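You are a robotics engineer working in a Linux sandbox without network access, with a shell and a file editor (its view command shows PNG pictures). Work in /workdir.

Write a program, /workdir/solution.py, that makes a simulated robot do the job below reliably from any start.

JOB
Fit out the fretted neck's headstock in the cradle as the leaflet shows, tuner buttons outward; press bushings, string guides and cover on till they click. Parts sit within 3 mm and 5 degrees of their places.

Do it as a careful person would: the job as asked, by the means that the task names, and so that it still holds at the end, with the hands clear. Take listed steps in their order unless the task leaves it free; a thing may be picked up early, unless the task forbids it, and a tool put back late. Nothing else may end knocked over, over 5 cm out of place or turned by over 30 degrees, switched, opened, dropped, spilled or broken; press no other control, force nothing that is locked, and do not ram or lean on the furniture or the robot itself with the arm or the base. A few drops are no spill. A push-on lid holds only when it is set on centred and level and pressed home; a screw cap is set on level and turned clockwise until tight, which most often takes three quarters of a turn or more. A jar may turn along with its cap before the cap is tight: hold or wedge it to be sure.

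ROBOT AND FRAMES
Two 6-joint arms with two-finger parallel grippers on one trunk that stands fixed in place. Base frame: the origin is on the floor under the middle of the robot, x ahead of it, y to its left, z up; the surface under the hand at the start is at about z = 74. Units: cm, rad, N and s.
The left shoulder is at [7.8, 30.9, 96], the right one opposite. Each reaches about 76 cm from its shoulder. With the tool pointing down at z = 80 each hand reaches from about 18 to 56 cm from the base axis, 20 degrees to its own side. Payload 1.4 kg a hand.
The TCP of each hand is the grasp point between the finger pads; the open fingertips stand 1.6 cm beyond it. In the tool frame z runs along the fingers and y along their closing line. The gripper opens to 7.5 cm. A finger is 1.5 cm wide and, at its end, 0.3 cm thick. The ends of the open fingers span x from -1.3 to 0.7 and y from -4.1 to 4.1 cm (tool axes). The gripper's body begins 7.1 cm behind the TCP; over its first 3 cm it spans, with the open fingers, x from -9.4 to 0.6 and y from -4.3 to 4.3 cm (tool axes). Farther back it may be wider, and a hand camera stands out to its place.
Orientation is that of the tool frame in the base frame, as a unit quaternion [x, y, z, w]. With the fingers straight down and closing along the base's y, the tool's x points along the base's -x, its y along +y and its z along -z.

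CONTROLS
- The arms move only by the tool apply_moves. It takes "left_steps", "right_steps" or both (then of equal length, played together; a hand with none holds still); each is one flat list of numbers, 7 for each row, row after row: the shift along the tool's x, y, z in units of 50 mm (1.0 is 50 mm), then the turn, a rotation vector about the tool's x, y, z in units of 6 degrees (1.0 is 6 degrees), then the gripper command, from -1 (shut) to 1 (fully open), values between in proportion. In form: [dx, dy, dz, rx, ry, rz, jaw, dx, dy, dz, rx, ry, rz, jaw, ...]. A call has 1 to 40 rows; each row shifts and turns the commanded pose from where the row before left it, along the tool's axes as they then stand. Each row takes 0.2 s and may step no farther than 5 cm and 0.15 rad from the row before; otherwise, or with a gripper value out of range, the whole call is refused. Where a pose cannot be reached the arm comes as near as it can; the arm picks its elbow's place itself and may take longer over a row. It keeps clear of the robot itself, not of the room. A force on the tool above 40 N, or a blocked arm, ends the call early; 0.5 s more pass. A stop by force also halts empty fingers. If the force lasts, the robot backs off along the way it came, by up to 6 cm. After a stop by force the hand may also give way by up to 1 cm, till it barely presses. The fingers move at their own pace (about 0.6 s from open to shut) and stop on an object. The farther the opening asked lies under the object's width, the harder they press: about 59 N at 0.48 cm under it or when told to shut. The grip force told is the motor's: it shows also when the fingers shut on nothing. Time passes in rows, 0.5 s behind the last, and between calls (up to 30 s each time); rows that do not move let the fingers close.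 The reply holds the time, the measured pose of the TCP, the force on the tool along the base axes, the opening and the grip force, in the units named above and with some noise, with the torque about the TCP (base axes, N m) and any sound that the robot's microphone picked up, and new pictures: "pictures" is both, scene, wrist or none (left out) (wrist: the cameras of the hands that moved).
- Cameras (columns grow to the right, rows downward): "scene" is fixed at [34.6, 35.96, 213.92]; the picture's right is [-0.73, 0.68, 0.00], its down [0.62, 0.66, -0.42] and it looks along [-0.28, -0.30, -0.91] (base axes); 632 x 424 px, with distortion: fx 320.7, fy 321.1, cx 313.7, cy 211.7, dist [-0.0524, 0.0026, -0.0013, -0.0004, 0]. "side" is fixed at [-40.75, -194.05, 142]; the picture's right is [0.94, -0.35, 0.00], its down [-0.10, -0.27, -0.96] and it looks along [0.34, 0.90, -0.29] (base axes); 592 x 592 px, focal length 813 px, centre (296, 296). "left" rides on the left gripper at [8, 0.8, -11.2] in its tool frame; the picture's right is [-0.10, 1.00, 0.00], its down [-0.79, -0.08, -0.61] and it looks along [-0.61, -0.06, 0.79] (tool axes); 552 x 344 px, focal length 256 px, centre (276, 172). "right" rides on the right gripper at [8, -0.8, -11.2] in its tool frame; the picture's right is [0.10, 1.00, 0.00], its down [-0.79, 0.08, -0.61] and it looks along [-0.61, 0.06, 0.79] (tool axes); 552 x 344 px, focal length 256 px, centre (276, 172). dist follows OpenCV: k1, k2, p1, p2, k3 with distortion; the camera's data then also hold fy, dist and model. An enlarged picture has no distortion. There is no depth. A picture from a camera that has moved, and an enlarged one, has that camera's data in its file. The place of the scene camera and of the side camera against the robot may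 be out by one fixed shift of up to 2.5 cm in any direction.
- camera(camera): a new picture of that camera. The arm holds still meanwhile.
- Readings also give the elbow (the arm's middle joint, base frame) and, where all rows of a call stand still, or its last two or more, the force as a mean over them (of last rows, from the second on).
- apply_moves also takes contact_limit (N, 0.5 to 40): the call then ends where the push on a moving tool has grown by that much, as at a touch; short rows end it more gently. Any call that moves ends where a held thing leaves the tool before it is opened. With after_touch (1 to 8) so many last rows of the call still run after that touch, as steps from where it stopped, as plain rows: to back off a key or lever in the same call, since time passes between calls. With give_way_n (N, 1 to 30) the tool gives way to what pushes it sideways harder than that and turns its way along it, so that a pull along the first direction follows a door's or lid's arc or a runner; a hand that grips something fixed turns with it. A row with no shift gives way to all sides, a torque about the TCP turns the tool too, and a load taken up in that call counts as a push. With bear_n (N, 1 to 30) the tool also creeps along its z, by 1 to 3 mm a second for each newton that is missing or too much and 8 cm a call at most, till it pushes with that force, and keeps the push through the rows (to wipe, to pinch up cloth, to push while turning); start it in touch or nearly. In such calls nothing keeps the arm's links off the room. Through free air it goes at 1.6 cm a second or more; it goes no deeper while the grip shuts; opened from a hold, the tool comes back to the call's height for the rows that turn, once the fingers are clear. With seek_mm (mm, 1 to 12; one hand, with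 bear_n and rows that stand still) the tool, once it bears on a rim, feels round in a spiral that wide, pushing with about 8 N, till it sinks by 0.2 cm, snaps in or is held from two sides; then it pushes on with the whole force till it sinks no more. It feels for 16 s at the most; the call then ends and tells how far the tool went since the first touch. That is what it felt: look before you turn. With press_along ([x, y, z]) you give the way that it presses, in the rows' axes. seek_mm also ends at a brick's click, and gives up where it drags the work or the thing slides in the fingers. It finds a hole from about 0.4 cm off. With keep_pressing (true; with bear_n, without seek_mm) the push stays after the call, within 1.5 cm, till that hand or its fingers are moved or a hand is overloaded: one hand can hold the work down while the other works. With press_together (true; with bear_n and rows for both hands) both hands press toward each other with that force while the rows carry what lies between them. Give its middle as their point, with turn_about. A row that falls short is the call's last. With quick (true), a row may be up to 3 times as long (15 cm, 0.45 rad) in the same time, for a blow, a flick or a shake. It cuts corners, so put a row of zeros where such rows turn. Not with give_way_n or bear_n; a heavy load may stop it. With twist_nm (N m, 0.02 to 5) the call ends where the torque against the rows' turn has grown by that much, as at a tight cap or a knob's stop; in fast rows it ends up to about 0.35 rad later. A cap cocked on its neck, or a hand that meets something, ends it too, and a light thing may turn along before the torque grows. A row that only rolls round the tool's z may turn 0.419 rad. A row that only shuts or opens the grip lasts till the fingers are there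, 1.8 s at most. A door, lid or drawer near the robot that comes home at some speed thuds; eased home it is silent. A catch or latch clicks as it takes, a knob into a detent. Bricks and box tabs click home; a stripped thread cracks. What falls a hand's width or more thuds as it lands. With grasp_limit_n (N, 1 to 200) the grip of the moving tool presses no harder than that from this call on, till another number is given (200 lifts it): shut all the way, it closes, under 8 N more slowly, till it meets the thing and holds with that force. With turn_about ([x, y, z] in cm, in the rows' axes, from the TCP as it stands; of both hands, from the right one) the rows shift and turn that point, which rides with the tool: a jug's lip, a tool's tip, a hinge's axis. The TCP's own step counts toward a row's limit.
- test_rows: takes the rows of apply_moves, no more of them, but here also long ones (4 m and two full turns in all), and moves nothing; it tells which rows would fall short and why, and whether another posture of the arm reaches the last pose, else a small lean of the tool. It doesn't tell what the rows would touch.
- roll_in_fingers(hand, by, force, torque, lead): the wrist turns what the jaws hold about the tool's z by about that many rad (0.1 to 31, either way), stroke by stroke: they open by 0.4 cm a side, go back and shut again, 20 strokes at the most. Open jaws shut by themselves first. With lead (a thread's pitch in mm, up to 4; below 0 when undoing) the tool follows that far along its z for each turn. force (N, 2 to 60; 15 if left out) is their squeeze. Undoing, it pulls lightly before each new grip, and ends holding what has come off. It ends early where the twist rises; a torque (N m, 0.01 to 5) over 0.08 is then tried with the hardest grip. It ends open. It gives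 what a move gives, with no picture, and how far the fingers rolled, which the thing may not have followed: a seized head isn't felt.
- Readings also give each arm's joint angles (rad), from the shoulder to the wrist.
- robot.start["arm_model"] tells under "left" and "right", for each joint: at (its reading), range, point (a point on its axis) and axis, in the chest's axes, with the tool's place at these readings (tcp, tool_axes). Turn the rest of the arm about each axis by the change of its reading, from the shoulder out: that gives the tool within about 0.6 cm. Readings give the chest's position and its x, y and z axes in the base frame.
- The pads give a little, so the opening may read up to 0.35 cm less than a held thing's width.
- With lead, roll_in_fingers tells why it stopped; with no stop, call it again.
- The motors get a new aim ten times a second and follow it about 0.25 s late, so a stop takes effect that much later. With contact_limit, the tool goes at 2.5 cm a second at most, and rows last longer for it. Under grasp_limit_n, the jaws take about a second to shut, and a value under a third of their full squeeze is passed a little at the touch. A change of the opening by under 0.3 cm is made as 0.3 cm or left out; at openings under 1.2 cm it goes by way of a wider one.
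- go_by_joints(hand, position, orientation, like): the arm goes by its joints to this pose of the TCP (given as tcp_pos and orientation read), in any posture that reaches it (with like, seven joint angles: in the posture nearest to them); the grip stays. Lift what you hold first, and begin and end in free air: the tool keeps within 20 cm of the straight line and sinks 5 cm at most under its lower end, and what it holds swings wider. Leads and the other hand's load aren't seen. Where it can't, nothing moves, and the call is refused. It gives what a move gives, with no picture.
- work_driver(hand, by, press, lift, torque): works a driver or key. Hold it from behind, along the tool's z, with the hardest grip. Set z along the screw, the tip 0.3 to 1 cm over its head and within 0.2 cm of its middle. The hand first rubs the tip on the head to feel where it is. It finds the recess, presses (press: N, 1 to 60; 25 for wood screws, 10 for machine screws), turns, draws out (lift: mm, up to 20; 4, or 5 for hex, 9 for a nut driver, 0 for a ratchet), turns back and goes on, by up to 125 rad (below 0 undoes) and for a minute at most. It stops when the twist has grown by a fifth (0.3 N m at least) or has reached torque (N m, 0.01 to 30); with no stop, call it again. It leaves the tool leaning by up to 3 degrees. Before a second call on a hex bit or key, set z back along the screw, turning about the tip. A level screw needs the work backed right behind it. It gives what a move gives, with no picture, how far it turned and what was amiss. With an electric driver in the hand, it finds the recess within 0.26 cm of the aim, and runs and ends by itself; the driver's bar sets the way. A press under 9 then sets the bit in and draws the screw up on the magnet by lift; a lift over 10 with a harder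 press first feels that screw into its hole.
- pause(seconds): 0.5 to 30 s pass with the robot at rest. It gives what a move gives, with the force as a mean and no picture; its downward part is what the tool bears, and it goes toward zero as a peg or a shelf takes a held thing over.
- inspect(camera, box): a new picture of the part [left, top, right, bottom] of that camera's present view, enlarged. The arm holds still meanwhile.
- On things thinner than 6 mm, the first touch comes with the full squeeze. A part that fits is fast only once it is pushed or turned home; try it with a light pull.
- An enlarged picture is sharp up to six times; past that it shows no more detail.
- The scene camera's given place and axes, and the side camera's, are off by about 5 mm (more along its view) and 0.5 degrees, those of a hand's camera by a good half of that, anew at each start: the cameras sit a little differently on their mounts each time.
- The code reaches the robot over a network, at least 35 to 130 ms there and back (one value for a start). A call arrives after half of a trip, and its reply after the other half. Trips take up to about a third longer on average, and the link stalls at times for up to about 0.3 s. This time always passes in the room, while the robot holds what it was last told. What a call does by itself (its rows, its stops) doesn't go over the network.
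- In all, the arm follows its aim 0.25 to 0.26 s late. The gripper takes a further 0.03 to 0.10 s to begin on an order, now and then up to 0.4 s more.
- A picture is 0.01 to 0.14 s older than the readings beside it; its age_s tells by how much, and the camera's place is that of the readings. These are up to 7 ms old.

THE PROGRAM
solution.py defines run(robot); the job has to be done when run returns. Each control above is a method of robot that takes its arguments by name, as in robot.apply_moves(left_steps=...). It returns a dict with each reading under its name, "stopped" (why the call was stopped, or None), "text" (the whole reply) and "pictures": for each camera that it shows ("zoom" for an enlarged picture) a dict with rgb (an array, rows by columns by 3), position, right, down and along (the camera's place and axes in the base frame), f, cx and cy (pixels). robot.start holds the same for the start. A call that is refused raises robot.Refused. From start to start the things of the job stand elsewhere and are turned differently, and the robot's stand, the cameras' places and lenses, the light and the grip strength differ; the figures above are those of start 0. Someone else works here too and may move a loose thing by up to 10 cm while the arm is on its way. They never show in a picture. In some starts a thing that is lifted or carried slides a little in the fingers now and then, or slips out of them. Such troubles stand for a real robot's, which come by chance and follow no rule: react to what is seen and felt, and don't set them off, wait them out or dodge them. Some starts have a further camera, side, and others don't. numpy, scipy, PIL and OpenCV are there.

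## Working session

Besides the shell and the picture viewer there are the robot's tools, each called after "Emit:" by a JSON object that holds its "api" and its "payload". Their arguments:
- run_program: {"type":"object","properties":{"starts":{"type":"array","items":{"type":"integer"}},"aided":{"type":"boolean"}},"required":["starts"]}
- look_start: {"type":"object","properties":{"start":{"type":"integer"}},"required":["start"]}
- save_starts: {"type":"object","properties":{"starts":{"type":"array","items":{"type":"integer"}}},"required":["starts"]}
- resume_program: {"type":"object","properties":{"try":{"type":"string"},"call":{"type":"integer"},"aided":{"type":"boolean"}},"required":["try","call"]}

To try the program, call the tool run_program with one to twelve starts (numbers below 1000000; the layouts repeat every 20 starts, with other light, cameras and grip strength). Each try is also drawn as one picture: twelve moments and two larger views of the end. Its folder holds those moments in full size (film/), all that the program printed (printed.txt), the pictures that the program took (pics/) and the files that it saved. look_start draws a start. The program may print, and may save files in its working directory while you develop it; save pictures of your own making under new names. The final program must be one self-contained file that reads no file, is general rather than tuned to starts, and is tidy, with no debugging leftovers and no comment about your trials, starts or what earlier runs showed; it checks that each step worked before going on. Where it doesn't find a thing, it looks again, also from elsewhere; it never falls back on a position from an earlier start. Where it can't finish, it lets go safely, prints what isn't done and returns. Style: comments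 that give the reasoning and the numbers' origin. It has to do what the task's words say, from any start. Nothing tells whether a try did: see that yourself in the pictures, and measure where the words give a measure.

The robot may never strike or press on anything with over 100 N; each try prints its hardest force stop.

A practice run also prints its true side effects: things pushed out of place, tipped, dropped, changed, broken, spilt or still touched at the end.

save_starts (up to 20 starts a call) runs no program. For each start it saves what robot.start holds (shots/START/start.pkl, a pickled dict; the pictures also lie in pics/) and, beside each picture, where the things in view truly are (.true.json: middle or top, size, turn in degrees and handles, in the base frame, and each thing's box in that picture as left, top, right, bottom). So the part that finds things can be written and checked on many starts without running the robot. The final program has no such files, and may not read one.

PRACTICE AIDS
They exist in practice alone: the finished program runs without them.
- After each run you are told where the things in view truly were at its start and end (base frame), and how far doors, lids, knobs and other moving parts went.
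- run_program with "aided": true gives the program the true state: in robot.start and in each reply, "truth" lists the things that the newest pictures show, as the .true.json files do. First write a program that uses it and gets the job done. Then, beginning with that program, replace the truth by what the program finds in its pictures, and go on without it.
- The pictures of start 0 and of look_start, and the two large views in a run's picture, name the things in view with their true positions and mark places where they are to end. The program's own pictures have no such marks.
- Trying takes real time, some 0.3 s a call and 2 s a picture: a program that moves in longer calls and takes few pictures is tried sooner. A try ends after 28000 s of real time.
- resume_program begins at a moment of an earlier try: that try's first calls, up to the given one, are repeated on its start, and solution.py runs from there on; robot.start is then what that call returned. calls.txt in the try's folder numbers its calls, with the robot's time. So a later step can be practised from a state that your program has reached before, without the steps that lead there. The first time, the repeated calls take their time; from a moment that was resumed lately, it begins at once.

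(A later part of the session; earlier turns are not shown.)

```bash
cd /workdir && wc -l src/*.py && cat src/1_maths.py src/2_shapes.py
```

```text
   109 src/1_maths.py
   281 src/2_shapes.py
   247 src/3_vision.py
   367 src/4_arm.py
   364 src/5_scene.py
   157 src/6_evidence.py
   179 src/7_survey.py
   210 src/8_plan.py
   216 src/9a_hands.py
   114 src/9b_job.py
  2244 total
"""Fit out a guitar headstock: machine heads, neck, bushings, string guides, cover and nut.

The fits leave about half a millimetre, while the arms' readings are out by a centimetre.  So the
program keeps a model of the bench, fits it to the edges in the hand cameras' pictures, and learns
the arms' errors along with the places of the things in one Kalman filter.  One hand works; the
other watches from the side, which gives the depth that a single camera lacks.

Units are cm, rad and N.  Poses are 4 x 4 matrices; a twist is (shift, rotation vector).
"""
import collections
import contextlib
import functools

import cv2
import numpy as np
from scipy.spatial import ConvexHull, cKDTree
from scipy.spatial.transform import Rotation

DEG = np.pi / 180
UP = np.array([0.0, 0.0, 1.0])
norm = np.linalg.norm


class Setback(Exception):
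    """A step did not work; it can be tried again after a fresh look, at the given place if there is one."""

    def __init__(self, reason, place=None):
        super().__init__(reason)
        self.place = place


# ------------------------------------------------------------------------------------ poses

def rot(vector):
    return cv2.Rodrigues(np.asarray(vector, float))[0]


def unrot(R):
    return cv2.Rodrigues(R)[0].ravel()


def pose(R, p):
    T = np.eye(4)
    T[:3, :3], T[:3, 3] = R, p
    return T


def at(x, y, z, yaw=0.0):
    return pose(rot([0, 0, yaw]), [x, y, z])


def twist(x):
    return pose(rot(x[3:]), x[:3])


def untwist(T):
    return np.concatenate([T[:3, 3], unrot(T[:3, :3])])


def inv(T):
    return pose(T[:3, :3].T, -T[:3, :3].T @ T[:3, 3])


def difference(A, B):
    """Shift and turn from A to B, along the axes of the frame they are given in."""
    return np.r_[B[:3, 3] - A[:3, 3], unrot(B[:3, :3] @ A[:3, :3].T)]


def apply(T, points):
    return np.asarray(points, float) @ T[:3, :3].T + T[:3, 3]


def raised(T, height):
    return pose(T[:3, :3], T[:3, 3] + height * UP)


def adjoint(T):
    """Matrix that carries a twist from the frame T into T's parent frame."""
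    x, y, z = T[:3, 3]
    A = np.zeros((6, 6))
    A[:3, :3] = A[3:, 3:] = T[:3, :3]
    A[:3, 3:] = np.array([[0, -z, y], [z, 0, -x], [-y, x, 0]]) @ T[:3, :3]
    return A


def unit(v):
    return v / max(norm(v), 1e-9)


def angle(a, b):
    return np.arccos(np.clip(unit(a) @ unit(b), -1, 1))


def bearing(v):
    return np.arctan2(v[1], v[0])


def swing(a, b):
    """Shortest rotation that takes direction a to direction b."""
    axis = np.cross(a, b)
    if norm(axis) < 1e-6:
        axis = np.cross(a, [1, 0, 0] if abs(unit(a)[0]) < 0.9 else [0, 1, 0])
    return rot(unit(axis) * angle(a, b))


def tool_axes(yaw, pitch):
    """Fingers down, leaning by pitch toward the heading yaw; the camera trails behind them."""
    return rot([0, 0, yaw]) @ rot([0, -pitch, 0]) @ np.diag([-1.0, 1.0, -1.0])


# ----------------------------------------------------------------------------------- shapes

class Solid:
    """A convex body.  If it has a finish, its outline is looked for in pictures."""

    def __init__(self, corners, finish=None):
        self.corners, self.finish = np.asarray(corners, float), finish
        planes = ConvexHull(self.corners).equations
        planes = planes[np.unique(planes.round(3), axis=0, return_index=True)[1]]
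        self.normals, self.offsets = planes[:, :3], planes[:, 3]
        self.middle = (self.corners.min(0) + self.corners.max(0)) / 2
        self.radius = norm(self.corners - self.middle, axis=1).max()

    def distance(self, points):
        """Never more than the true distance; negative inside."""
        return (points @ self.normals.T + self.offsets).max(1)

    def hides(self, points, eye, grow):
        """Which points have this body, grown by that much, between them and the eye."""
        hidden = np.zeros(len(points), bool)
        rays, toward = points - eye, self.middle - eye
        miss = toward @ toward - (rays @ toward) ** 2 / (rays * rays).sum(1)
        near = np.flatnonzero(miss < (self.radius + abs(grow)) ** 2)
        if len(near):
            start = points[near] @ self.normals.T + self.offsets - grow
            slope = self.normals @ eye + self.offsets - grow - start
            cross = -start / np.where(slope == 0, 1e-12, slope)
            enter = np.where(slope < 0, cross, 0).max(1, initial=0)
            hidden[near] = enter < np.where(slope >= 0, cross, 1).min(1, initial=1)
        return hidden

    def skin(self):
        """Points along the edges, close enough that no finger slips between them."""
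        step = np.clip(self.radius / 5, 0.25, 2.0)
        faces = self.corners[ConvexHull(self.corners).simplices]
        ends = np.concatenate([faces[:, [0, 1]], faces[:, [1, 2]], faces[:, [2, 0]]])
        points = np.vstack([np.linspace(a, b, 2 + int(norm(b - a) / step)) for a, b in ends])
        return points[np.unique((points / step).round(), axis=0, return_index=True)[1]]


class Shape:
    """Convex solids, and the creases on them that show as edges (n x 2 x 3)."""

    def __init__(self, solids, creases=()):
        self.solids = list(solids)
        ends = np.concatenate([np.zeros((0, 2, 3)), *creases]).reshape(-1, 3)
        self.creases = np.arange(len(ends)).reshape(-1, 2)
        self.corners = np.vstack([ends] + [s.corners for s in self.solids])
        self.middle = (self.corners.min(0) + self.corners.max(0)) / 2
        self.radius = norm(self.corners - self.middle, axis=1).max()

    def skin(self):
        return np.vstack([s.skin() for s in self.solids])

    def distance(self, points, limit):
        """Least distance of the points from this shape, up to the limit."""
        for solid in self.solids:
            near = points[((points - solid.middle) ** 2).sum(1) < (solid.radius + max(limit, 0)) ** 2]
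            if len(near):
                limit = min(limit, solid.distance(near).min())
        return limit


def gap(a, pose_a, b, pose_b, limit):
    """Room between two shapes, up to the limit."""
    T = inv(pose_b) @ pose_a
    if norm(apply(T, a.middle) - b.middle) > a.radius + b.radius + limit:
        return limit
    limit = b.distance(apply(T, a.skin), limit)
    return a.distance(apply(inv(T), b.skin), limit)


def ring(radius, z, x=0.0, y=0.0, sides=24):
    a = np.arange(sides) * 2 * np.pi / sides
    return np.c_[x + radius * np.cos(a), y + radius * np.sin(a), np.full(sides, z)]


def lathe(*profile, sides=24):
    return np.vstack([ring(r, z, sides=sides) for r, z in profile])


def box(xs, ys, zs, rounding=0.0):
    corners = np.array([[x, y, z] for x in xs for y in ys for z in zs], float)
    if not rounding:
        return corners
    octant = np.array([[1, 0, 0], [0, 1, 0], [0, 0, 1], [1, 1, 0], [1, 0, 1], [0, 1, 1], [1, 1, 1]])
    octant = octant / norm(octant, axis=1)[:, None] - 1
    return np.vstack([c + rounding * octant * np.sign(c - corners.mean(0)) for c in corners])


def level(outline, z):
    return np.c_[np.asarray(outline, float), np.full(len(outline), z)]


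def oblong(xs, ys, z):
    return level([(xs[0], ys[0]), (xs[1], ys[0]), (xs[1], ys[1]), (xs[0], ys[1])], z)


def line(points):
    points = np.asarray(points, float)
    return np.stack([points[:-1], points[1:]], 1)


def loop(points):
    return line(np.vstack([points, points[:1]]))


def span(middle, half):
    return middle - half, middle + half


# All sizes below are measured from close-up pictures of the parts.  The frames of the cradle and
# of the neck have their origin under the middle pair of posts, with x toward the headstock's tip.
BENCH_Z = 74.0
PITCH, ROW = 3.8, 2.4
POSTS = [(i * PITCH, j * ROW) for j in (-1, 1) for i in (-1, 0, 1)]

BOARD_TOP, BOARD_HALF, BOARD_END, BOARD_LENGTH = 1.97, 6.62, 9.69, 69.05
PLATE_TOP, PLATE_BACK, PLATE_FRONT, PLATE_HALF, POCKET_HALF = 2.33, -6.78, 7.18, 6.18, 1.08
SADDLE_BACK, SADDLE_FRONT, SADDLE_GAP, SADDLE_HALF, SADDLE_TOP = -55.36, -49.3, 2.77, 4.61, 4.37
TUNER_HALF, TUNER_HEIGHT = 0.97, 1.07


def cradle_shape():
    board_x, board_y = (BOARD_END - BOARD_LENGTH, BOARD_END), span(0, BOARD_HALF)
    plate_x, plate_y, plate_z = (PLATE_BACK, PLATE_FRONT), span(0, PLATE_HALF), (BOARD_TOP, PLATE_TOP)
    saddle_x, floor = (SADDLE_BACK, SADDLE_FRONT), BOARD_TOP + TUNER_HEIGHT
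    # The plate is a lattice of bars round the pockets, so that their floors count as seen.
    cuts_x = np.r_[PLATE_BACK, np.ravel([span(i * PITCH, POCKET_HALF) for i in (-1, 0, 1)]), PLATE_FRONT]
    cuts_y = np.r_[-PLATE_HALF, span(-ROW, POCKET_HALF), span(ROW, POCKET_HALF), PLATE_HALF]
    solids = [box(board_x, board_y, (0, BOARD_TOP)), box(saddle_x, span(0, SADDLE_GAP), (BOARD_TOP, floor))]
    solids += [box(xs, plate_y, plate_z) for xs in cuts_x.reshape(-1, 2)]
    solids += [box(plate_x, ys, plate_z) for ys in cuts_y.reshape(-1, 2)]
    creases = [loop(oblong(span(x, POCKET_HALF), span(y, POCKET_HALF), z)) for x, y in POSTS for z in plate_z]
    creases += [loop(oblong(plate_x, plate_y, z)) for z in plate_z]
    creases += [loop(oblong(board_x, board_y, BOARD_TOP)), loop(oblong(saddle_x, span(0, SADDLE_GAP), floor))]
    for side in (-1, 1):
        inner, lip, outer = side * SADDLE_GAP, side * (SADDLE_GAP + 0.5), side * SADDLE_HALF
        solids.append(np.vstack([box(saddle_x, (inner, outer), (BOARD_TOP, SADDLE_TOP - 0.5)),
                                 oblong(saddle_x, (lip, outer), SADDLE_TOP)]))
        creases += [loop(oblong(saddle_x, (lip, outer), SADDLE_TOP)),
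                    loop(oblong(saddle_x, (inner, outer), BOARD_TOP))]
    return Shape(map(Solid, solids), creases)


BLOCK_X, BLOCK_Y, BLOCK_TOP = 19.2, -1.4, 1.32        # its usual place by the cradle
BLOCK_HALF_X, BLOCK_HALF_Y = 5.2, 7.83
PEG_X, PEG_STEP_X, PEG_Y, PEG_STEP_Y, PEG_RADIUS, PEG_TOP = -0.21, 3.2, 5.48, 3.5, 0.26, 2.19
RAIL_X, RAIL_Y, RAIL_HALF, RAIL_GAP, RAIL_TOP = 1.8, -5.34, 1.61, 0.51, 1.54


def block_shape():
    xs, ys = span(0, BLOCK_HALF_X), span(0, BLOCK_HALF_Y)
    peg = lathe((PEG_RADIUS, BLOCK_TOP), (PEG_RADIUS, PEG_TOP - 0.1), (PEG_RADIUS / 2, PEG_TOP), sides=12)
    solids = [Solid(box(xs, ys, (0, BLOCK_TOP)))]
    solids += [Solid(peg + [PEG_X + i * PEG_STEP_X, PEG_Y - j * PEG_STEP_Y, 0], 'wood')
               for i in (0, 1) for j in (0, 1, 2)]
    solids += [Solid(box(span(RAIL_X, RAIL_HALF), span(y, 0.12), (BLOCK_TOP, RAIL_TOP)), 'wood')
               for y in span(RAIL_Y, RAIL_GAP)]
    holes = [loop(ring(0.25, BLOCK_TOP, PEG_X - PEG_STEP_X, PEG_Y - j * PEG_STEP_Y, 12)) for j in (0, 1)]
    return Shape(solids, [loop(oblong(xs, ys, BLOCK_TOP))] + holes)


HEAD_TOP, HOLE_RADIUS = 1.36, 0.5
GUIDE_X, GUIDE_Y, GUIDE_HOLE = -1.9, 1.2, 0.23
RECESS_X, RECESS_HALF_X, RECESS_HALF_Y = -5.3, 1.16, 0.49
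RAMP_FOOT, RAMP_KNEE, RAMP_TOP = -7.21, -8.49, 2.29
SLOT_X, SLOT_HALF, SLOT_FLOOR = -9.3, 0.34, 1.87
FRETBOARD_TOP, NECK_HALF, HEEL_X, HEEL_HALF = 2.41, 2.13, -56.25, 2.81
HEAD_OUTLINE = [(-7.51, 2.31), (-5.64, 4.00), (5.89, 3.68), (6.50, 0.99), (7.86, -1.20),
                (5.29, -3.67), (-5.68, -3.96), (-7.50, -2.30)]


def neck_shape():
    across, (back, front) = span(0, NECK_HALF), span(SLOT_X, SLOT_HALF)
    board = [(back, NECK_HALF), (HEEL_X, HEEL_HALF), (HEEL_X, -HEEL_HALF), (back, -NECK_HALF)]
    solids = [np.vstack([level(HEAD_OUTLINE, 0), level(HEAD_OUTLINE, HEAD_TOP)]),
              np.vstack([box((front, RAMP_FOOT), across, (0, HEAD_TOP)), oblong((front, RAMP_KNEE), across, RAMP_TOP)]),
              box((back, front), across, (0, SLOT_FLOOR)),
              np.vstack([level(board, 0.8), level(board, FRETBOARD_TOP)]),
              box((HEEL_X, HEEL_X + 8), span(0, HEEL_HALF - 0.1), (0, 0.8))]
    creases = [loop(ring(HOLE_RADIUS, HEAD_TOP, x, y)) for x, y in POSTS]
    creases += [loop(ring(GUIDE_HOLE, HEAD_TOP, GUIDE_X, y, 16)) for y in span(0, GUIDE_Y)]
    creases += [loop(oblong(span(RECESS_X, RECESS_HALF_X), span(0, RECESS_HALF_Y), HEAD_TOP)),
                line(level(HEAD_OUTLINE, HEAD_TOP)), loop(level(board, FRETBOARD_TOP)),
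                loop(oblong((front, RAMP_KNEE), across, RAMP_TOP))]
    creases += [line([(x, -NECK_HALF, z), (x, NECK_HALF, z)])
                for x, z in ((back, SLOT_FLOOR), (front, SLOT_FLOOR), (RAMP_FOOT, HEAD_TOP))]
    return Shape(map(Solid, solids), creases)


COLLAR_RADIUS, COLLAR_TOP, POST_RADIUS, POST_KNEE, POST_TIP, POST_TOP = 0.46, 1.53, 0.29, 3.51, 0.22, 3.77
SHAFT_RADIUS, SHAFT_Z, BUTTON_HALF, BUTTON_NEAR, BUTTON_FAR, BUTTON_THICK = 0.19, 0.79, 0.9, 2.2, 3.39, 0.28


def tuner_shape():
    """A machine head: origin under the post, button toward +y."""
    shaft = lathe((SHAFT_RADIUS, TUNER_HALF - 0.05), (SHAFT_RADIUS, BUTTON_NEAR + 0.1), sides=12)
    return Shape([
        Solid(box(span(0, TUNER_HALF), span(0, TUNER_HALF), (0, TUNER_HEIGHT), 0.12), 'gold'),
        Solid(lathe((COLLAR_RADIUS, TUNER_HEIGHT - 0.05), (COLLAR_RADIUS, COLLAR_TOP - 0.1),
                    (POST_RADIUS, COLLAR_TOP), sides=16), 'gold'),
        Solid(lathe((POST_RADIUS, COLLAR_TOP - 0.05), (POST_RADIUS, POST_KNEE), (POST_TIP, POST_TOP)), 'steel'),
        Solid(shaft[:, [0, 2, 1]] + SHAFT_Z * UP, 'gold'),
        Solid(box(span(0, BUTTON_HALF), (BUTTON_NEAR, BUTTON_FAR), span(SHAFT_Z, BUTTON_THICK), 0.25), 'pale')])


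SLEEVE_RADIUS, SLEEVE_TOP, FLANGE_RADIUS, FLANGE_KNEE = 0.41, 0.75, 0.72, 1.09
BUSHING_RIM, BUSHING_TOP, BORE_RADIUS = 0.63, 1.23, 0.32


def bushing_shape():
    return Shape([Solid(lathe((SLEEVE_RADIUS, 0), (SLEEVE_RADIUS, SLEEVE_TOP + 0.05)), 'gold'),
                  Solid(lathe((FLANGE_RADIUS, SLEEVE_TOP), (FLANGE_RADIUS, FLANGE_KNEE),
                              (BUSHING_RIM, BUSHING_TOP), sides=32), 'gold')],
                 [loop(ring(BORE_RADIUS, z)) for z in (0, BUSHING_TOP)] + [loop(ring(BUSHING_RIM, BUSHING_TOP))])


PIN_RADIUS, PIN_TOP, STEP_RADIUS, STEP_TOP = 0.19, 0.78, 0.38, 1.08
KNOB_RADIUS, KNOB_KNEE, KNOB_RIM, KNOB_TOP = 0.59, 1.58, 0.42, 1.7


def guide_shape():
    return Shape([Solid(lathe((PIN_RADIUS / 2, 0), (PIN_RADIUS, 0.15), (PIN_RADIUS, PIN_TOP + 0.05), sides=16), 'steel'),
                  Solid(lathe((STEP_RADIUS, PIN_TOP), (STEP_RADIUS, STEP_TOP + 0.05)), 'steel'),
                  Solid(lathe((KNOB_RADIUS, STEP_TOP), (KNOB_RADIUS, KNOB_KNEE), (KNOB_RIM, KNOB_TOP), sides=32), 'steel')],
                 [loop(ring(KNOB_RIM, KNOB_TOP)), loop(ring(KNOB_RADIUS, KNOB_KNEE))])


TAB_HALF_X, TAB_HALF_Y, TAB_TOP, COVER_HALF_X, COVER_HALF_Y, COVER_TOP = 1.12, 0.39, 0.67, 1.7, 0.94, 1.2


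def cover_shape():
    layers = []
    for inset, z in ((0, TAB_TOP), (0, COVER_TOP - 0.17), (0.05, COVER_TOP - 0.05), (0.17, COVER_TOP)):
        disc = ring(COVER_HALF_Y - inset, z, sides=32)
        layers += [disc[disc[:, 0] * side > -0.01] + [side * (COVER_HALF_X - COVER_HALF_Y), 0, 0] for side in (-1, 1)]
    return Shape([Solid(box(span(0, TAB_HALF_X), span(0, TAB_HALF_Y), (0, TAB_TOP + 0.05), 0.05), 'pale'),
                  Solid(np.vstack(layers), 'pale')])


NUT_HALF_X, NUT_HALF_Y, NUT_TOP, GROOVE_STEP = 0.3, 2.15, 1.11, 0.7


def nut_shape():
    xs, ys = span(0, NUT_HALF_X), span(0, NUT_HALF_Y)
    grooves = [line([(x, i * GROOVE_STEP + side * 0.05, NUT_TOP) for x in xs]) for i in np.arange(6) - 2.5 for side in (-1, 1)]
    return Shape([Solid(box(xs, ys, (0, NUT_TOP)), 'pale')], [loop(oblong(xs, ys, NUT_TOP))] + grooves)


# A finger's cross-sections from the tip back: tool z, x of the back and front edges, and y of the
# inner and outer faces, counted from half the opening.
FINGER = [(1.6, -0.4, 0.62, -0.02, 0.286), (-1.16, -2.9, 0.65, 0.07, 0.763), (-3.5, -5.05, 0.66, 0.23, 1.73),
          (-7.1, -9.4, 0.66, 0.3, 3.2)]
TIP_Z, TIP_BACK, TIP_FRONT = FINGER[0][:3]


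def finger_shape(side):
    """One finger; its creases are the edges that outline it in its own hand's camera."""
    cuts = np.array([oblong((back, front), (side * inner, side * outer), z) for z, back, front, inner, outer in FINGER])
    creases = [line(cuts[0, :3]), line(cuts[:3, 0]), line(cuts[:3, 2])]
    return Shape([Solid(cuts[i:i + 2].reshape(-1, 3)) for i in range(len(cuts) - 1)], creases)


FINGERS = {side: finger_shape(side) for side in (-1, 1)}
# The gripper's body, its motor and the camera on its stalk, each 0.6 cm larger than it is.
HAND_BODY = Shape(map(Solid, [box((-10, 1.2), span(0, 5.6), (-10.7, -6.6)), box((-8.2, -0.6), span(0, 3.8), (-18, -10)),
                              box((-1, 10.6), span(0, 2.6), (-14.5, -9.6))]))
GRIPPER = Shape(HAND_BODY.solids[:1])
# What stands round the cradle, in its frame, each 1 cm larger than it is: the window sill that
# overhangs the heel end, the leaflet on its stand, and the wall.
ROOM = Shape(map(Solid, [box((-75, -17.8), (-30, -6.2), (18.5, 25.5)),
                         np.vstack([oblong((-14.5, 30), (-30, -10), 0), oblong((-14.5, 30), (-30, -20), 30)]),
                         box((-75, 50), (-40, -24.5), (0, 60))]))
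BENCH_X, BENCH_Y = (-62.0, 33.0), (-10.8, 25.8)       # the part of the top that is open from above
# The robot's own platform and mast (lowest and highest corners in the base frame), and how far it keeps
# the middles of the gripper's body and of the camera from them.
TRUNK, TRUNK_GAPS = np.array([[(-14, -44, 80), (13, 44, 89.5)], [(-8, -5, 89), (3, 5, 150)]]), np.array([9.7, 6.0])
```

```bash
cd /workdir && cat src/4_arm.py
```

```text
# ------------------------------------------------------------------------------------- arms

class Kinematics:
    """One arm's geometry, restated at a posture with the fingers straight down."""

    MOVING = [0, 1, 3, 4, 5, 6]                       # the third reading belongs to no joint
    NEUTRAL = np.array([0, 0, 90, 90, 90, 0]) * DEG

    def __init__(self, model, chest):
        take = lambda key: np.array(model[key], float)[self.MOVING]
        self.zero, self.limits, self.points = take('at'), take('range'), take('point') + chest
        self.axes = take('axis') / norm(take('axis'), axis=1)[:, None]
        self.tool = pose(rot(unrot(np.array(model['tool_axes'], float).T.copy())), np.add(model['tcp'], chest))
        self.tool, self.axes, self.points = self.chain(self.NEUTRAL)
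        self.zero = self.NEUTRAL
        # The last two axes meet in the wrist point; links in the arm's plane are complex numbers.
        wrist = np.r_[self.points[5, :2], self.points[4, 2]]
        self.wrist = apply(inv(self.tool), wrist)
        plane = [complex(p[0] - self.points[0, 0], p[2]) for p in (*self.points[1:4], wrist)]
        self.shoulder, self.links = plane[0], np.diff(plane)
        self.signs = np.sign([self.axes[0, 2], self.axes[4, 0], self.axes[5, 2]])

    def chain(self, q):
        """The tool's pose, and each joint's axis and a point on it."""
        R, p, axes, points = np.eye(3), np.zeros(3), [], []
        for axis, point, turned in zip(self.axes, self.points, q - self.zero):
            axes.append(R @ axis)
            points.append(R @ point + p)
            R = R @ rot(axis * turned)
            p = points[-1] - R @ point
        return pose(R, p) @ self.tool, np.array(axes), np.array(points)

    def forward(self, q):
        return self.chain(q)[0]

    def jacobian(self, q, point):
        """Shift of a point carried by the tool, and the tool's turn, for each joint."""
        _, axes, points = self.chain(q)
        return np.vstack([np.cross(axes, point - points).T, axes.T])

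    def solve(self, poses):
        """Joints for many poses at once (elbow up), and how nearly each stretches the arm straight."""
        wrist = poses[:, :3, :3] @ self.wrist + poses[:, :3, 3]
        dx, dy = (wrist[:, :2] - self.points[0, :2]).T
        heading = np.arctan2(dy, dx)
        E = Rotation.from_rotvec(-heading[:, None] * UP).as_matrix() @ poses[:, :3, :3] @ self.tool[:3, :3].T
        lean = np.arctan2(E[:, 0, 2], E[:, 2, 2])
        upper, fore, hand = self.links
        reach = np.hypot(dx, dy) + 1j * wrist[:, 2] - hand * np.exp(-1j * lean) - self.shoulder
        bend = (abs(upper) ** 2 + abs(reach) ** 2 - abs(fore) ** 2) / (2 * abs(upper) * abs(reach))
        elbow = abs(upper) * np.exp(1j * (np.angle(reach) + np.arccos(np.clip(bend, -1, 1))))
        first, second = np.angle(upper / elbow), np.angle(fore / (reach - elbow))
        turned = np.c_[self.signs[0] * heading, first, second - first, lean - second,
                       self.signs[1] * np.arcsin(np.clip(-E[:, 1, 2], -1, 1)),
                       self.signs[2] * np.arctan2(E[:, 1, 0], E[:, 1, 1])]
        return self.NEUTRAL + turned, abs(reach) / (abs(upper) + abs(fore))

    def refine(self, T, q):
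        for _ in range(3):
            now = self.forward(q)
            J = self.jacobian(q, now[:3, 3])
            q = q + np.linalg.solve(J.T @ J + 1e-6 * np.eye(6), J.T @ difference(now, T))
        return q


class Arm:
    """Moves one soft arm, and knows where its hand truly is as well as the filter does."""

    OPEN = 7.5
    STIFFNESS = np.array([75, 75, 75, 20, 10, 10]) * 100.0        # N cm per rad, from pressing on a board
    FRICTION = np.array([8, 26, 14, 16, 16, 14]) / 1000           # how far each joint trails its command
    # The readings' errors, six numbers each: a joint's zero; its play, taken up against the friction;
    # its give under weight; its play, taken up by weight; a rest that changes as the joint turns;
    # then the twists of the camera on its mount and of the arm's foot.
    ZERO, DRAG, SAG, PLAY, REST, MOUNT, FOOT = (slice(i, i + 6) for i in range(0, 42, 6))
    USUAL = np.r_[np.zeros(6), np.array([-0.15, -0.1, -0.05, -0.05, -0.1, -0.05]) * DEG, np.zeros(30)]
    DOUBT = np.r_[np.array([0.8, 1.2, 1.2, 2.5, 2.5, 2.5,
                            0.1, 0.07, 0.07, 0.1, 0.1, 0.1,
                            0, 0.1, 0.15, 0.3, 0.5, 0.5,
                            0, 0, 0, 0.15, 0.2, 0.2,
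                            0.08, 0.08, 0.1, 0.15, 0.2, 0.2]) * DEG,
                  [0.2, 0.2, 0.45], [0.35 * DEG] * 3, [0.12] * 3, [0.15 * DEG] * 3]
    # The turn over which a rest is lost.  No weight takes up the first joint's play, so it floats in it.
    MEMORY = np.array([0.008, 0.2, 0.2, 0.2, 0.1, 0.1])

    def __init__(self, robot, side, belief):
        self.robot, self.side, self.belief = robot, side, belief
        start = robot.start
        self.kin = Kinematics(start['arm_model'][side], np.round(start['chest position']))
        self.foot = self.kin.points[0]
        self.errors, self.slot = self.USUAL.copy(), belief.add(self, np.diag(self.DOUBT ** 2))
        self.command = self.read_pose(start)
        self.aim = self.q = self.kin.refine(self.command, np.array(start[side + '_joint angles'])[self.kin.MOVING])
        picture = start['pictures'][side]
        self.mount = inv(self.command) @ self.camera_pose(picture)
        self.optics = np.array(picture['rgb'].shape[1::-1]), picture['f'], np.array([picture['cx'], picture['cy']])
        self.centre, self.band = np.zeros(6), self.FRICTION      # a joint stays put while its lag is within these
        self.pulse, self.skew = np.full((2, 6), 1.3), np.zeros(6)
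        self.opening, self.held, self.heard, self.lost = self.OPEN, None, '', False
        self.read(start)

    def read_pose(self, reply):
        return pose(Rotation.from_quat(reply[self.side + '_orientation']).as_matrix(), reply[self.side + '_tcp_pos'])

    @staticmethod
    def camera_pose(picture):
        return pose(rot(unrot(np.c_[picture['right'], picture['down'], picture['along']])), picture['position'])

    def read(self, reply):
        self.reply, self.fresh, self.width = reply, True, reply[self.side + '_width']
        # Joint angles come in ticks of 2 mrad, so they are bent to fit the TCP's pose, which is as
        # good as that in its turn and, at 0.1 mm, much finer in its place.
        q, told = np.array(reply[self.side + '_joint angles'])[self.kin.MOVING], self.read_pose(reply)
        weight = np.repeat([0.05, 1], 3)
        J = weight[:, None] * self.kin.jacobian(q, told[:3, 3])
        miss = weight * difference(self.kin.forward(q), told)
        self.arrive(q + np.linalg.solve(J.T @ J + np.eye(6), J.T @ miss) + self.skew, 0.02)

    def read_picture(self, picture):
        """A picture tells where its camera was; the readings are shifted to agree with that on average."""
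        q = self.kin.refine(self.camera_pose(picture) @ inv(self.mount), self.q)
        self.skew += 0.3 * self.fresh * np.clip(q - self.q, -0.003, 0.003)
        self.fresh = False
        self.arrive(q)

    def arrive(self, q, jolt=0.0):
        """The unexplained rest of each joint's error is forgotten as the joint turns, or by a jolt."""
        keep = np.ones(len(self.errors))
        keep[self.REST] = np.exp(-abs(q - self.q) / self.MEMORY - jolt)
        self.errors *= keep
        self.belief.fade(self.slot, keep, self.DOUBT)
        self.q = q
        self.correct(0)

    def correct(self, change):
        self.errors += change
        self.terms = self.error_terms(self.q, self.aim - self.q)
        self.true_q = self.q + (self.terms * self.errors[:30].reshape(5, 6)).sum(0)
        self.stand = at(*self.foot) @ twist(self.errors[self.FOOT]) @ at(*-self.foot)
        self.tool = self.stand @ self.kin.forward(self.true_q)
        self.lens = self.mount @ twist(self.errors[self.MOUNT])
        self.camera = self.tool @ self.lens

    def error_terms(self, q, lag):
        """What each kind of joint error is multiplied by.  Weights are rough: only their trend counts."""
        T, axes, points = self.kin.chain(q)
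        masses = [(1, 15.0, points[1:3].mean(0)), (2, 10.0, points[2:4].mean(0)), (3, 4.5, points[3:5].mean(0)),
                  (4, 4.0, points[5]), (5, 7.0, apply(T, [-4, 0, -11]))]
        torque = np.zeros(6)
        for last, weight, centre in masses:
            torque[:last + 1] += np.einsum('ij,ij->i', axes, np.cross(centre - points, -weight * UP))[:last + 1] / 100
        return np.array([np.ones(6), np.tanh(2 * (lag - self.centre) / self.FRICTION),
                         torque - [0, 8, 4, 0, 0, 0], np.tanh(torque / 0.05), np.ones(6)])

    @property
    def pose(self):
        return self.tool

    def sensitivity(self, camera=False):
        """Twist of the tool (or the camera) in the base frame for each number in the filter."""
        J = np.zeros((6, len(self.belief.P)))
        own = J[:, self.slot]
        own[:, :30] = np.tile(self.kin.jacobian(self.true_q, np.zeros(3)), 5) * self.terms.ravel()
        own[:, self.FOOT] = adjoint(at(*self.foot))
        if camera:
            own[:, self.MOUNT] = adjoint(self.camera)
        return J

    def strain(self, poses, margin=0.1):
        """A cost for each tool pose that grows toward the arm's limits; infinite within the margin (rad)."""
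        q, stretch = self.kin.solve(inv(self.stand) @ np.reshape(poses, (-1, 4, 4)))
        q = q - self.errors[self.ZERO]
        room = np.minimum(q - self.kin.limits[:, 0], self.kin.limits[:, 1] - q).min(1)
        cost = 3 * np.clip(0.35 - room, 0, 1) + 15 * np.clip(stretch - 0.9, 0, 1)
        cost += 0.5 * (q[:, 4] - np.pi / 2) ** 2 + 0.1 * q[:, 5] ** 2
        return np.where((room > margin) & (stretch < 0.99 - 0.15 * margin), cost, np.inf).reshape(np.shape(poses)[:-2])

    def joints_for(self, T):
        """The readings at which the hand is truly at this pose."""
        T = inv(self.stand) @ T
        q = self.kin.refine(T, self.kin.solve(T[None])[0][0])
        return q - (self.error_terms(q, self.centre) * self.errors[:30].reshape(5, 6)).sum(0)

    def rows(self, aims):
        """Rows that lead the commanded pose through these joint angles, within a row's limits."""
        rows, steps, command, last = [], [], self.command, self.aim
        for aim in aims:
            whole = untwist(inv(command) @ self.kin.forward(aim))
            count = 1 + int(max(norm(whole[:3]) / 4.2, norm(whole[3:]) / 0.125))
            for between in np.linspace(last, aim, count + 1)[1:]:
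                T = self.kin.forward(between)
                x = untwist(inv(command) @ T)
                rows.append([*(x[:3] / 5), *(x[3:] / (6 * DEG)), 2 * self.opening / self.OPEN - 1])
                steps.append((between, T))
                command = T
            last = aim
        return np.array(rows), steps

    def allows(self, aims):
        """Whether the robot finds these rows in reach and clear of itself."""
        rows = self.rows(aims)[0]
        if len(rows) > 40:
            return True
        return 'fall short' not in self.robot.test_rows(**{self.side + '_steps': rows.ravel().tolist()})['text']

    def rejoin(self):
        """Takes the measured pose for the commanded one; after a row that fell short, a move to it makes that true."""
        side, reply = self.side, self.reply
        self.command = self.read_pose(reply)
        self.aim = self.kin.refine(self.command, self.q)
        if self.lost:
            with contextlib.suppress(self.robot.Refused):
                self.read(self.robot.go_by_joints(hand=side, position=reply[side + '_tcp_pos'],
                                                  orientation=reply[side + '_orientation'], like=reply[side + '_joint angles']))
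                self.lost = False

    def send(self, aims, **options):
        if self.lost:
            self.rejoin()
        rows, steps = self.rows(aims)
        for i in range(0, len(rows), 40):
            reply = self.robot.apply_moves(**{self.side + '_steps': rows[i:i + 40].ravel().tolist()}, pictures='none', **options)
            self.aim, self.command = steps[i:i + 40][-1]
            self.heard += reply['text']
            self.read(reply)
            if reply['stopped'] or 'out of reach' in reply['text']:
                self.lost = 'measured one' not in (reply['stopped'] or '')
                self.rejoin()
                raise Setback(f"the {self.side} arm {reply['stopped'] or 'fell short'}")

    def effort(self, q, force, point):
        """How far the command must lead each joint to push with this force at a point in the tool's frame."""
        return self.kin.jacobian(q, apply(self.kin.forward(q), point))[:3].T @ force / self.STIFFNESS

    def bias(self, q):
        """The lead that bears a held thing's weight."""
        if self.held is None or not self.held.kind.weight:
            return np.zeros(6)
        return self.effort(q, self.held.kind.weight * UP, apply(self.held.T, self.held.kind.balance))

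    def follow(self, path, pace=1.0, free=True):
        """Takes the joints along a path, easing in and out, each led by its friction.

        It ends with the command amid the friction band, so that nothing creeps on.  A move through free
        air also shows how large the friction is at present."""
        path = np.vstack([self.q, path])
        poses = [self.kin.forward(q) for q in path]
        moves = [untwist(inv(a) @ b) for a, b in zip(poses, poses[1:])]
        length = np.r_[0, np.cumsum([max(norm(x[:3]) / 4, norm(x[3:]) / 0.11, 1e-6) for x in moves])]
        count = int(1.6 * length[-1] / pace) + 4
        along = length[-1] * (1 - np.cos(np.pi * np.arange(1, count + 1) / count)) / 2
        stops = np.array([np.interp(along, length, joint) for joint in path.T]).T
        way, run, anchor, aims = np.zeros(6), np.zeros(6), self.q, []
        for i, q in enumerate(stops):
            coming = stops[min(i + 2, count - 1)] - anchor
            new = np.where(abs(coming) > 0.002, np.sign(coming), way)
            run = np.where(new == way, run, 0) + abs(q - anchor) * (abs(coming) > 0.002)
            way, anchor = new, np.where(abs(coming) > 0.002, q, anchor)
            aims.append(q + self.bias(q) + self.centre + way * self.band)
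        load = self.bias(path[-1])
        self.send(aims + [aims[-1], aims[-1], path[-1] + load + self.centre])
        if free:
            lag = aims[-1] - load - self.q
            if (abs(lag - self.centre) > 3 * self.FRICTION + 0.03).any():
                raise Setback(f'something holds the {self.side} arm back')
            surplus = np.clip(lag - self.centre - way * self.band, -0.02, 0.02) * (run > 0.012)
            self.band = np.clip(self.band + 0.25 * way * surplus, 0.6 * self.FRICTION, 1.7 * self.FRICTION)
            self.centre = np.clip(self.centre + 0.25 * surplus, -self.FRICTION, self.FRICTION)

    def straight(self, start, end):
        """Poses on a straight line, turning as the joints would, which keeps within their ranges."""
        x = untwist(inv(start) @ end)
        count = 2 + int(max(norm(x[:3]) / 2.5, norm(x[3:]) / 0.15))
        a, b = self.kin.solve(inv(self.stand) @ np.array([start, end]))[0]
        poses = [pose((self.stand @ self.kin.forward(q))[:3, :3], p)
                 for q, p in zip(np.linspace(a, b, count), np.linspace(start[:3, 3], end[:3, 3], count))]
        return poses[1:-1] + [end]

    def move(self, T, pace=1.0, within=0.3, free=True):
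        """Goes straight to a true pose, and makes up what the friction left over."""
        self.follow([self.joints_for(P) for P in self.straight(self.tool, T)], pace, free)
        for _ in range(3 if free else 0):
            miss = untwist(inv(T) @ self.tool)
            if norm(miss[:3]) + 5 * norm(miss[3:]) < within:
                break
            self.follow([self.joints_for(T)])

    def motion(self, points):
        """How points in the tool's frame move for each joint's turn (n x 3 x 6)."""
        return np.array([self.kin.jacobian(self.true_q, point)[:3] for point in apply(self.tool, points)])

    def correction(self, T, points):
        """Turns of the shoulder and the wrist that best bring these points to where they are with the tool at T."""
        J = self.motion(points).reshape(-1, 6) * [0, 1, 0, 1, 1, 1]
        miss = (apply(T, points) - apply(self.tool, points)).ravel()
        return np.linalg.solve(J.T @ J + 0.1 * np.eye(6), J.T @ miss)

    def toward(self, T):
        return self.joints_for(T) - self.joints_for(self.tool)

    def creep(self, wanted, points, within):
        """Makes the small turns that wanted() gives, till the points are within that many cm.  Returns whether it moved.

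        A joint that is led steadily jumps by some 6 mrad; a command that passes its friction for a single
        row moves it by less.  How far it must pass is learned for each joint and direction."""
        motion = self.motion(points)
        for count in range(8):
            left, before = wanted(), self.q
            if norm(motion @ left, axis=1).mean() < within * (0.7 if count else 1):
                return count > 0
            shares = norm(motion * left, axis=1).mean(0)
            active = shares >= min(0.5 * within, shares.max())
            each = (left > 0).astype(int), np.arange(6)
            rest = self.q + self.bias(self.q) + self.centre
            self.send([rest + active * np.sign(left) * (self.pulse[each] * self.band + 1.5 * np.minimum(abs(left), 0.015)), rest])
            done = (self.q - before) / np.where(active, left, 1)
            self.pulse[each] += active * np.select([done < 0.3, done < 0.6, done > 1.3], [0.15, 0.05, -0.2], 0)
            self.pulse = np.clip(self.pulse, 0.6, 3.5)
        return True

    def push(self, change, force, point, wiggle=0.0):
        """Turns the joints by this much, bearing down with up to that force if something resists.

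        If it still resists, the wrist can circle by a few mrad (wiggle) to find the way in."""
        goal = self.q + change
        moving = np.sign(change) * (abs(change) > 0.001)
        edge = self.bias(goal) + self.centre + moving * self.band
        lead = self.effort(goal, -force * UP, point)
        arrived = lambda: (goal - self.q) @ change < 0.2 * change @ change
        self.send(np.linspace(self.q, goal, 5)[[1, 2, 3, 4, 4]] + edge)
        for share in (0.3, 0.6, 1.0):
            if not arrived():
                self.send([goal + edge + share * lead] * 2)
        if wiggle and not arrived():
            middle = np.where([0, 0, 0, 1, 1, 0], self.q + self.bias(goal) + self.centre + lead, self.aim)
            phases = np.arange(1, 29) * 2 * np.pi / 7
            self.send([middle + (self.band + wiggle * np.sin(a / 8)) * [0, 0, 0, np.cos(a), np.sin(a), 0] for a in phases] + [middle])
        self.relax()

    def bear(self, force, point):
        """Presses straight down with a point of the tool that rests on something."""
        lead = self.effort(self.q, -force * UP, point)
        end = self.q + self.centre + lead + np.clip(lead, -self.FRICTION, self.FRICTION)
        self.send(np.linspace(self.aim, end, 4)[[1, 2, 3, 3]])
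        self.arrive(self.q, jolt=0.3)

    def relax(self):
        """Brings the command back amid the friction band, where no joint is driven."""
        end = self.q + self.bias(self.q) + self.centre
        self.send(np.linspace(self.aim, end, 3 + int(abs(end - self.aim).max() / 0.06))[1:])

    def grip(self, opening, **options):
        self.opening = float(np.clip(opening, 0, self.OPEN))
        self.send([self.aim] * 3, **options)

    def fingers(self, T=None, width=None):
        T, width = self.tool if T is None else T, self.width if width is None else width
        return [(FINGERS[side], T @ at(0, side * width / 2, 0)) for side in (-1, 1)]

    def balls(self, T):
        """Centres and radii of balls that cover the arm and the hand when the tool is at T."""
        _, axes, points = self.kin.chain(self.kin.solve((inv(self.stand) @ T)[None])[0][0])
        arm = [points[2], *np.linspace(points[2], points[3], 5)[1:], points[4] + 1.5 * self.kin.signs[1] * axes[4], points[5]]
        hand = apply(T, [(-0.5, 0, -0.5), (-2, 0, -5), (-6.5, 0, -8), (-2, 0, -9), (2, 0, -12), (8, 0, -12)])
        return np.vstack([arm, hand]), np.array([5, 4, 4, 4, 4.2, 4.2, 4, 2.5 + self.width / 3, 5, 5.5, 5.5, 2.5, 3])
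```

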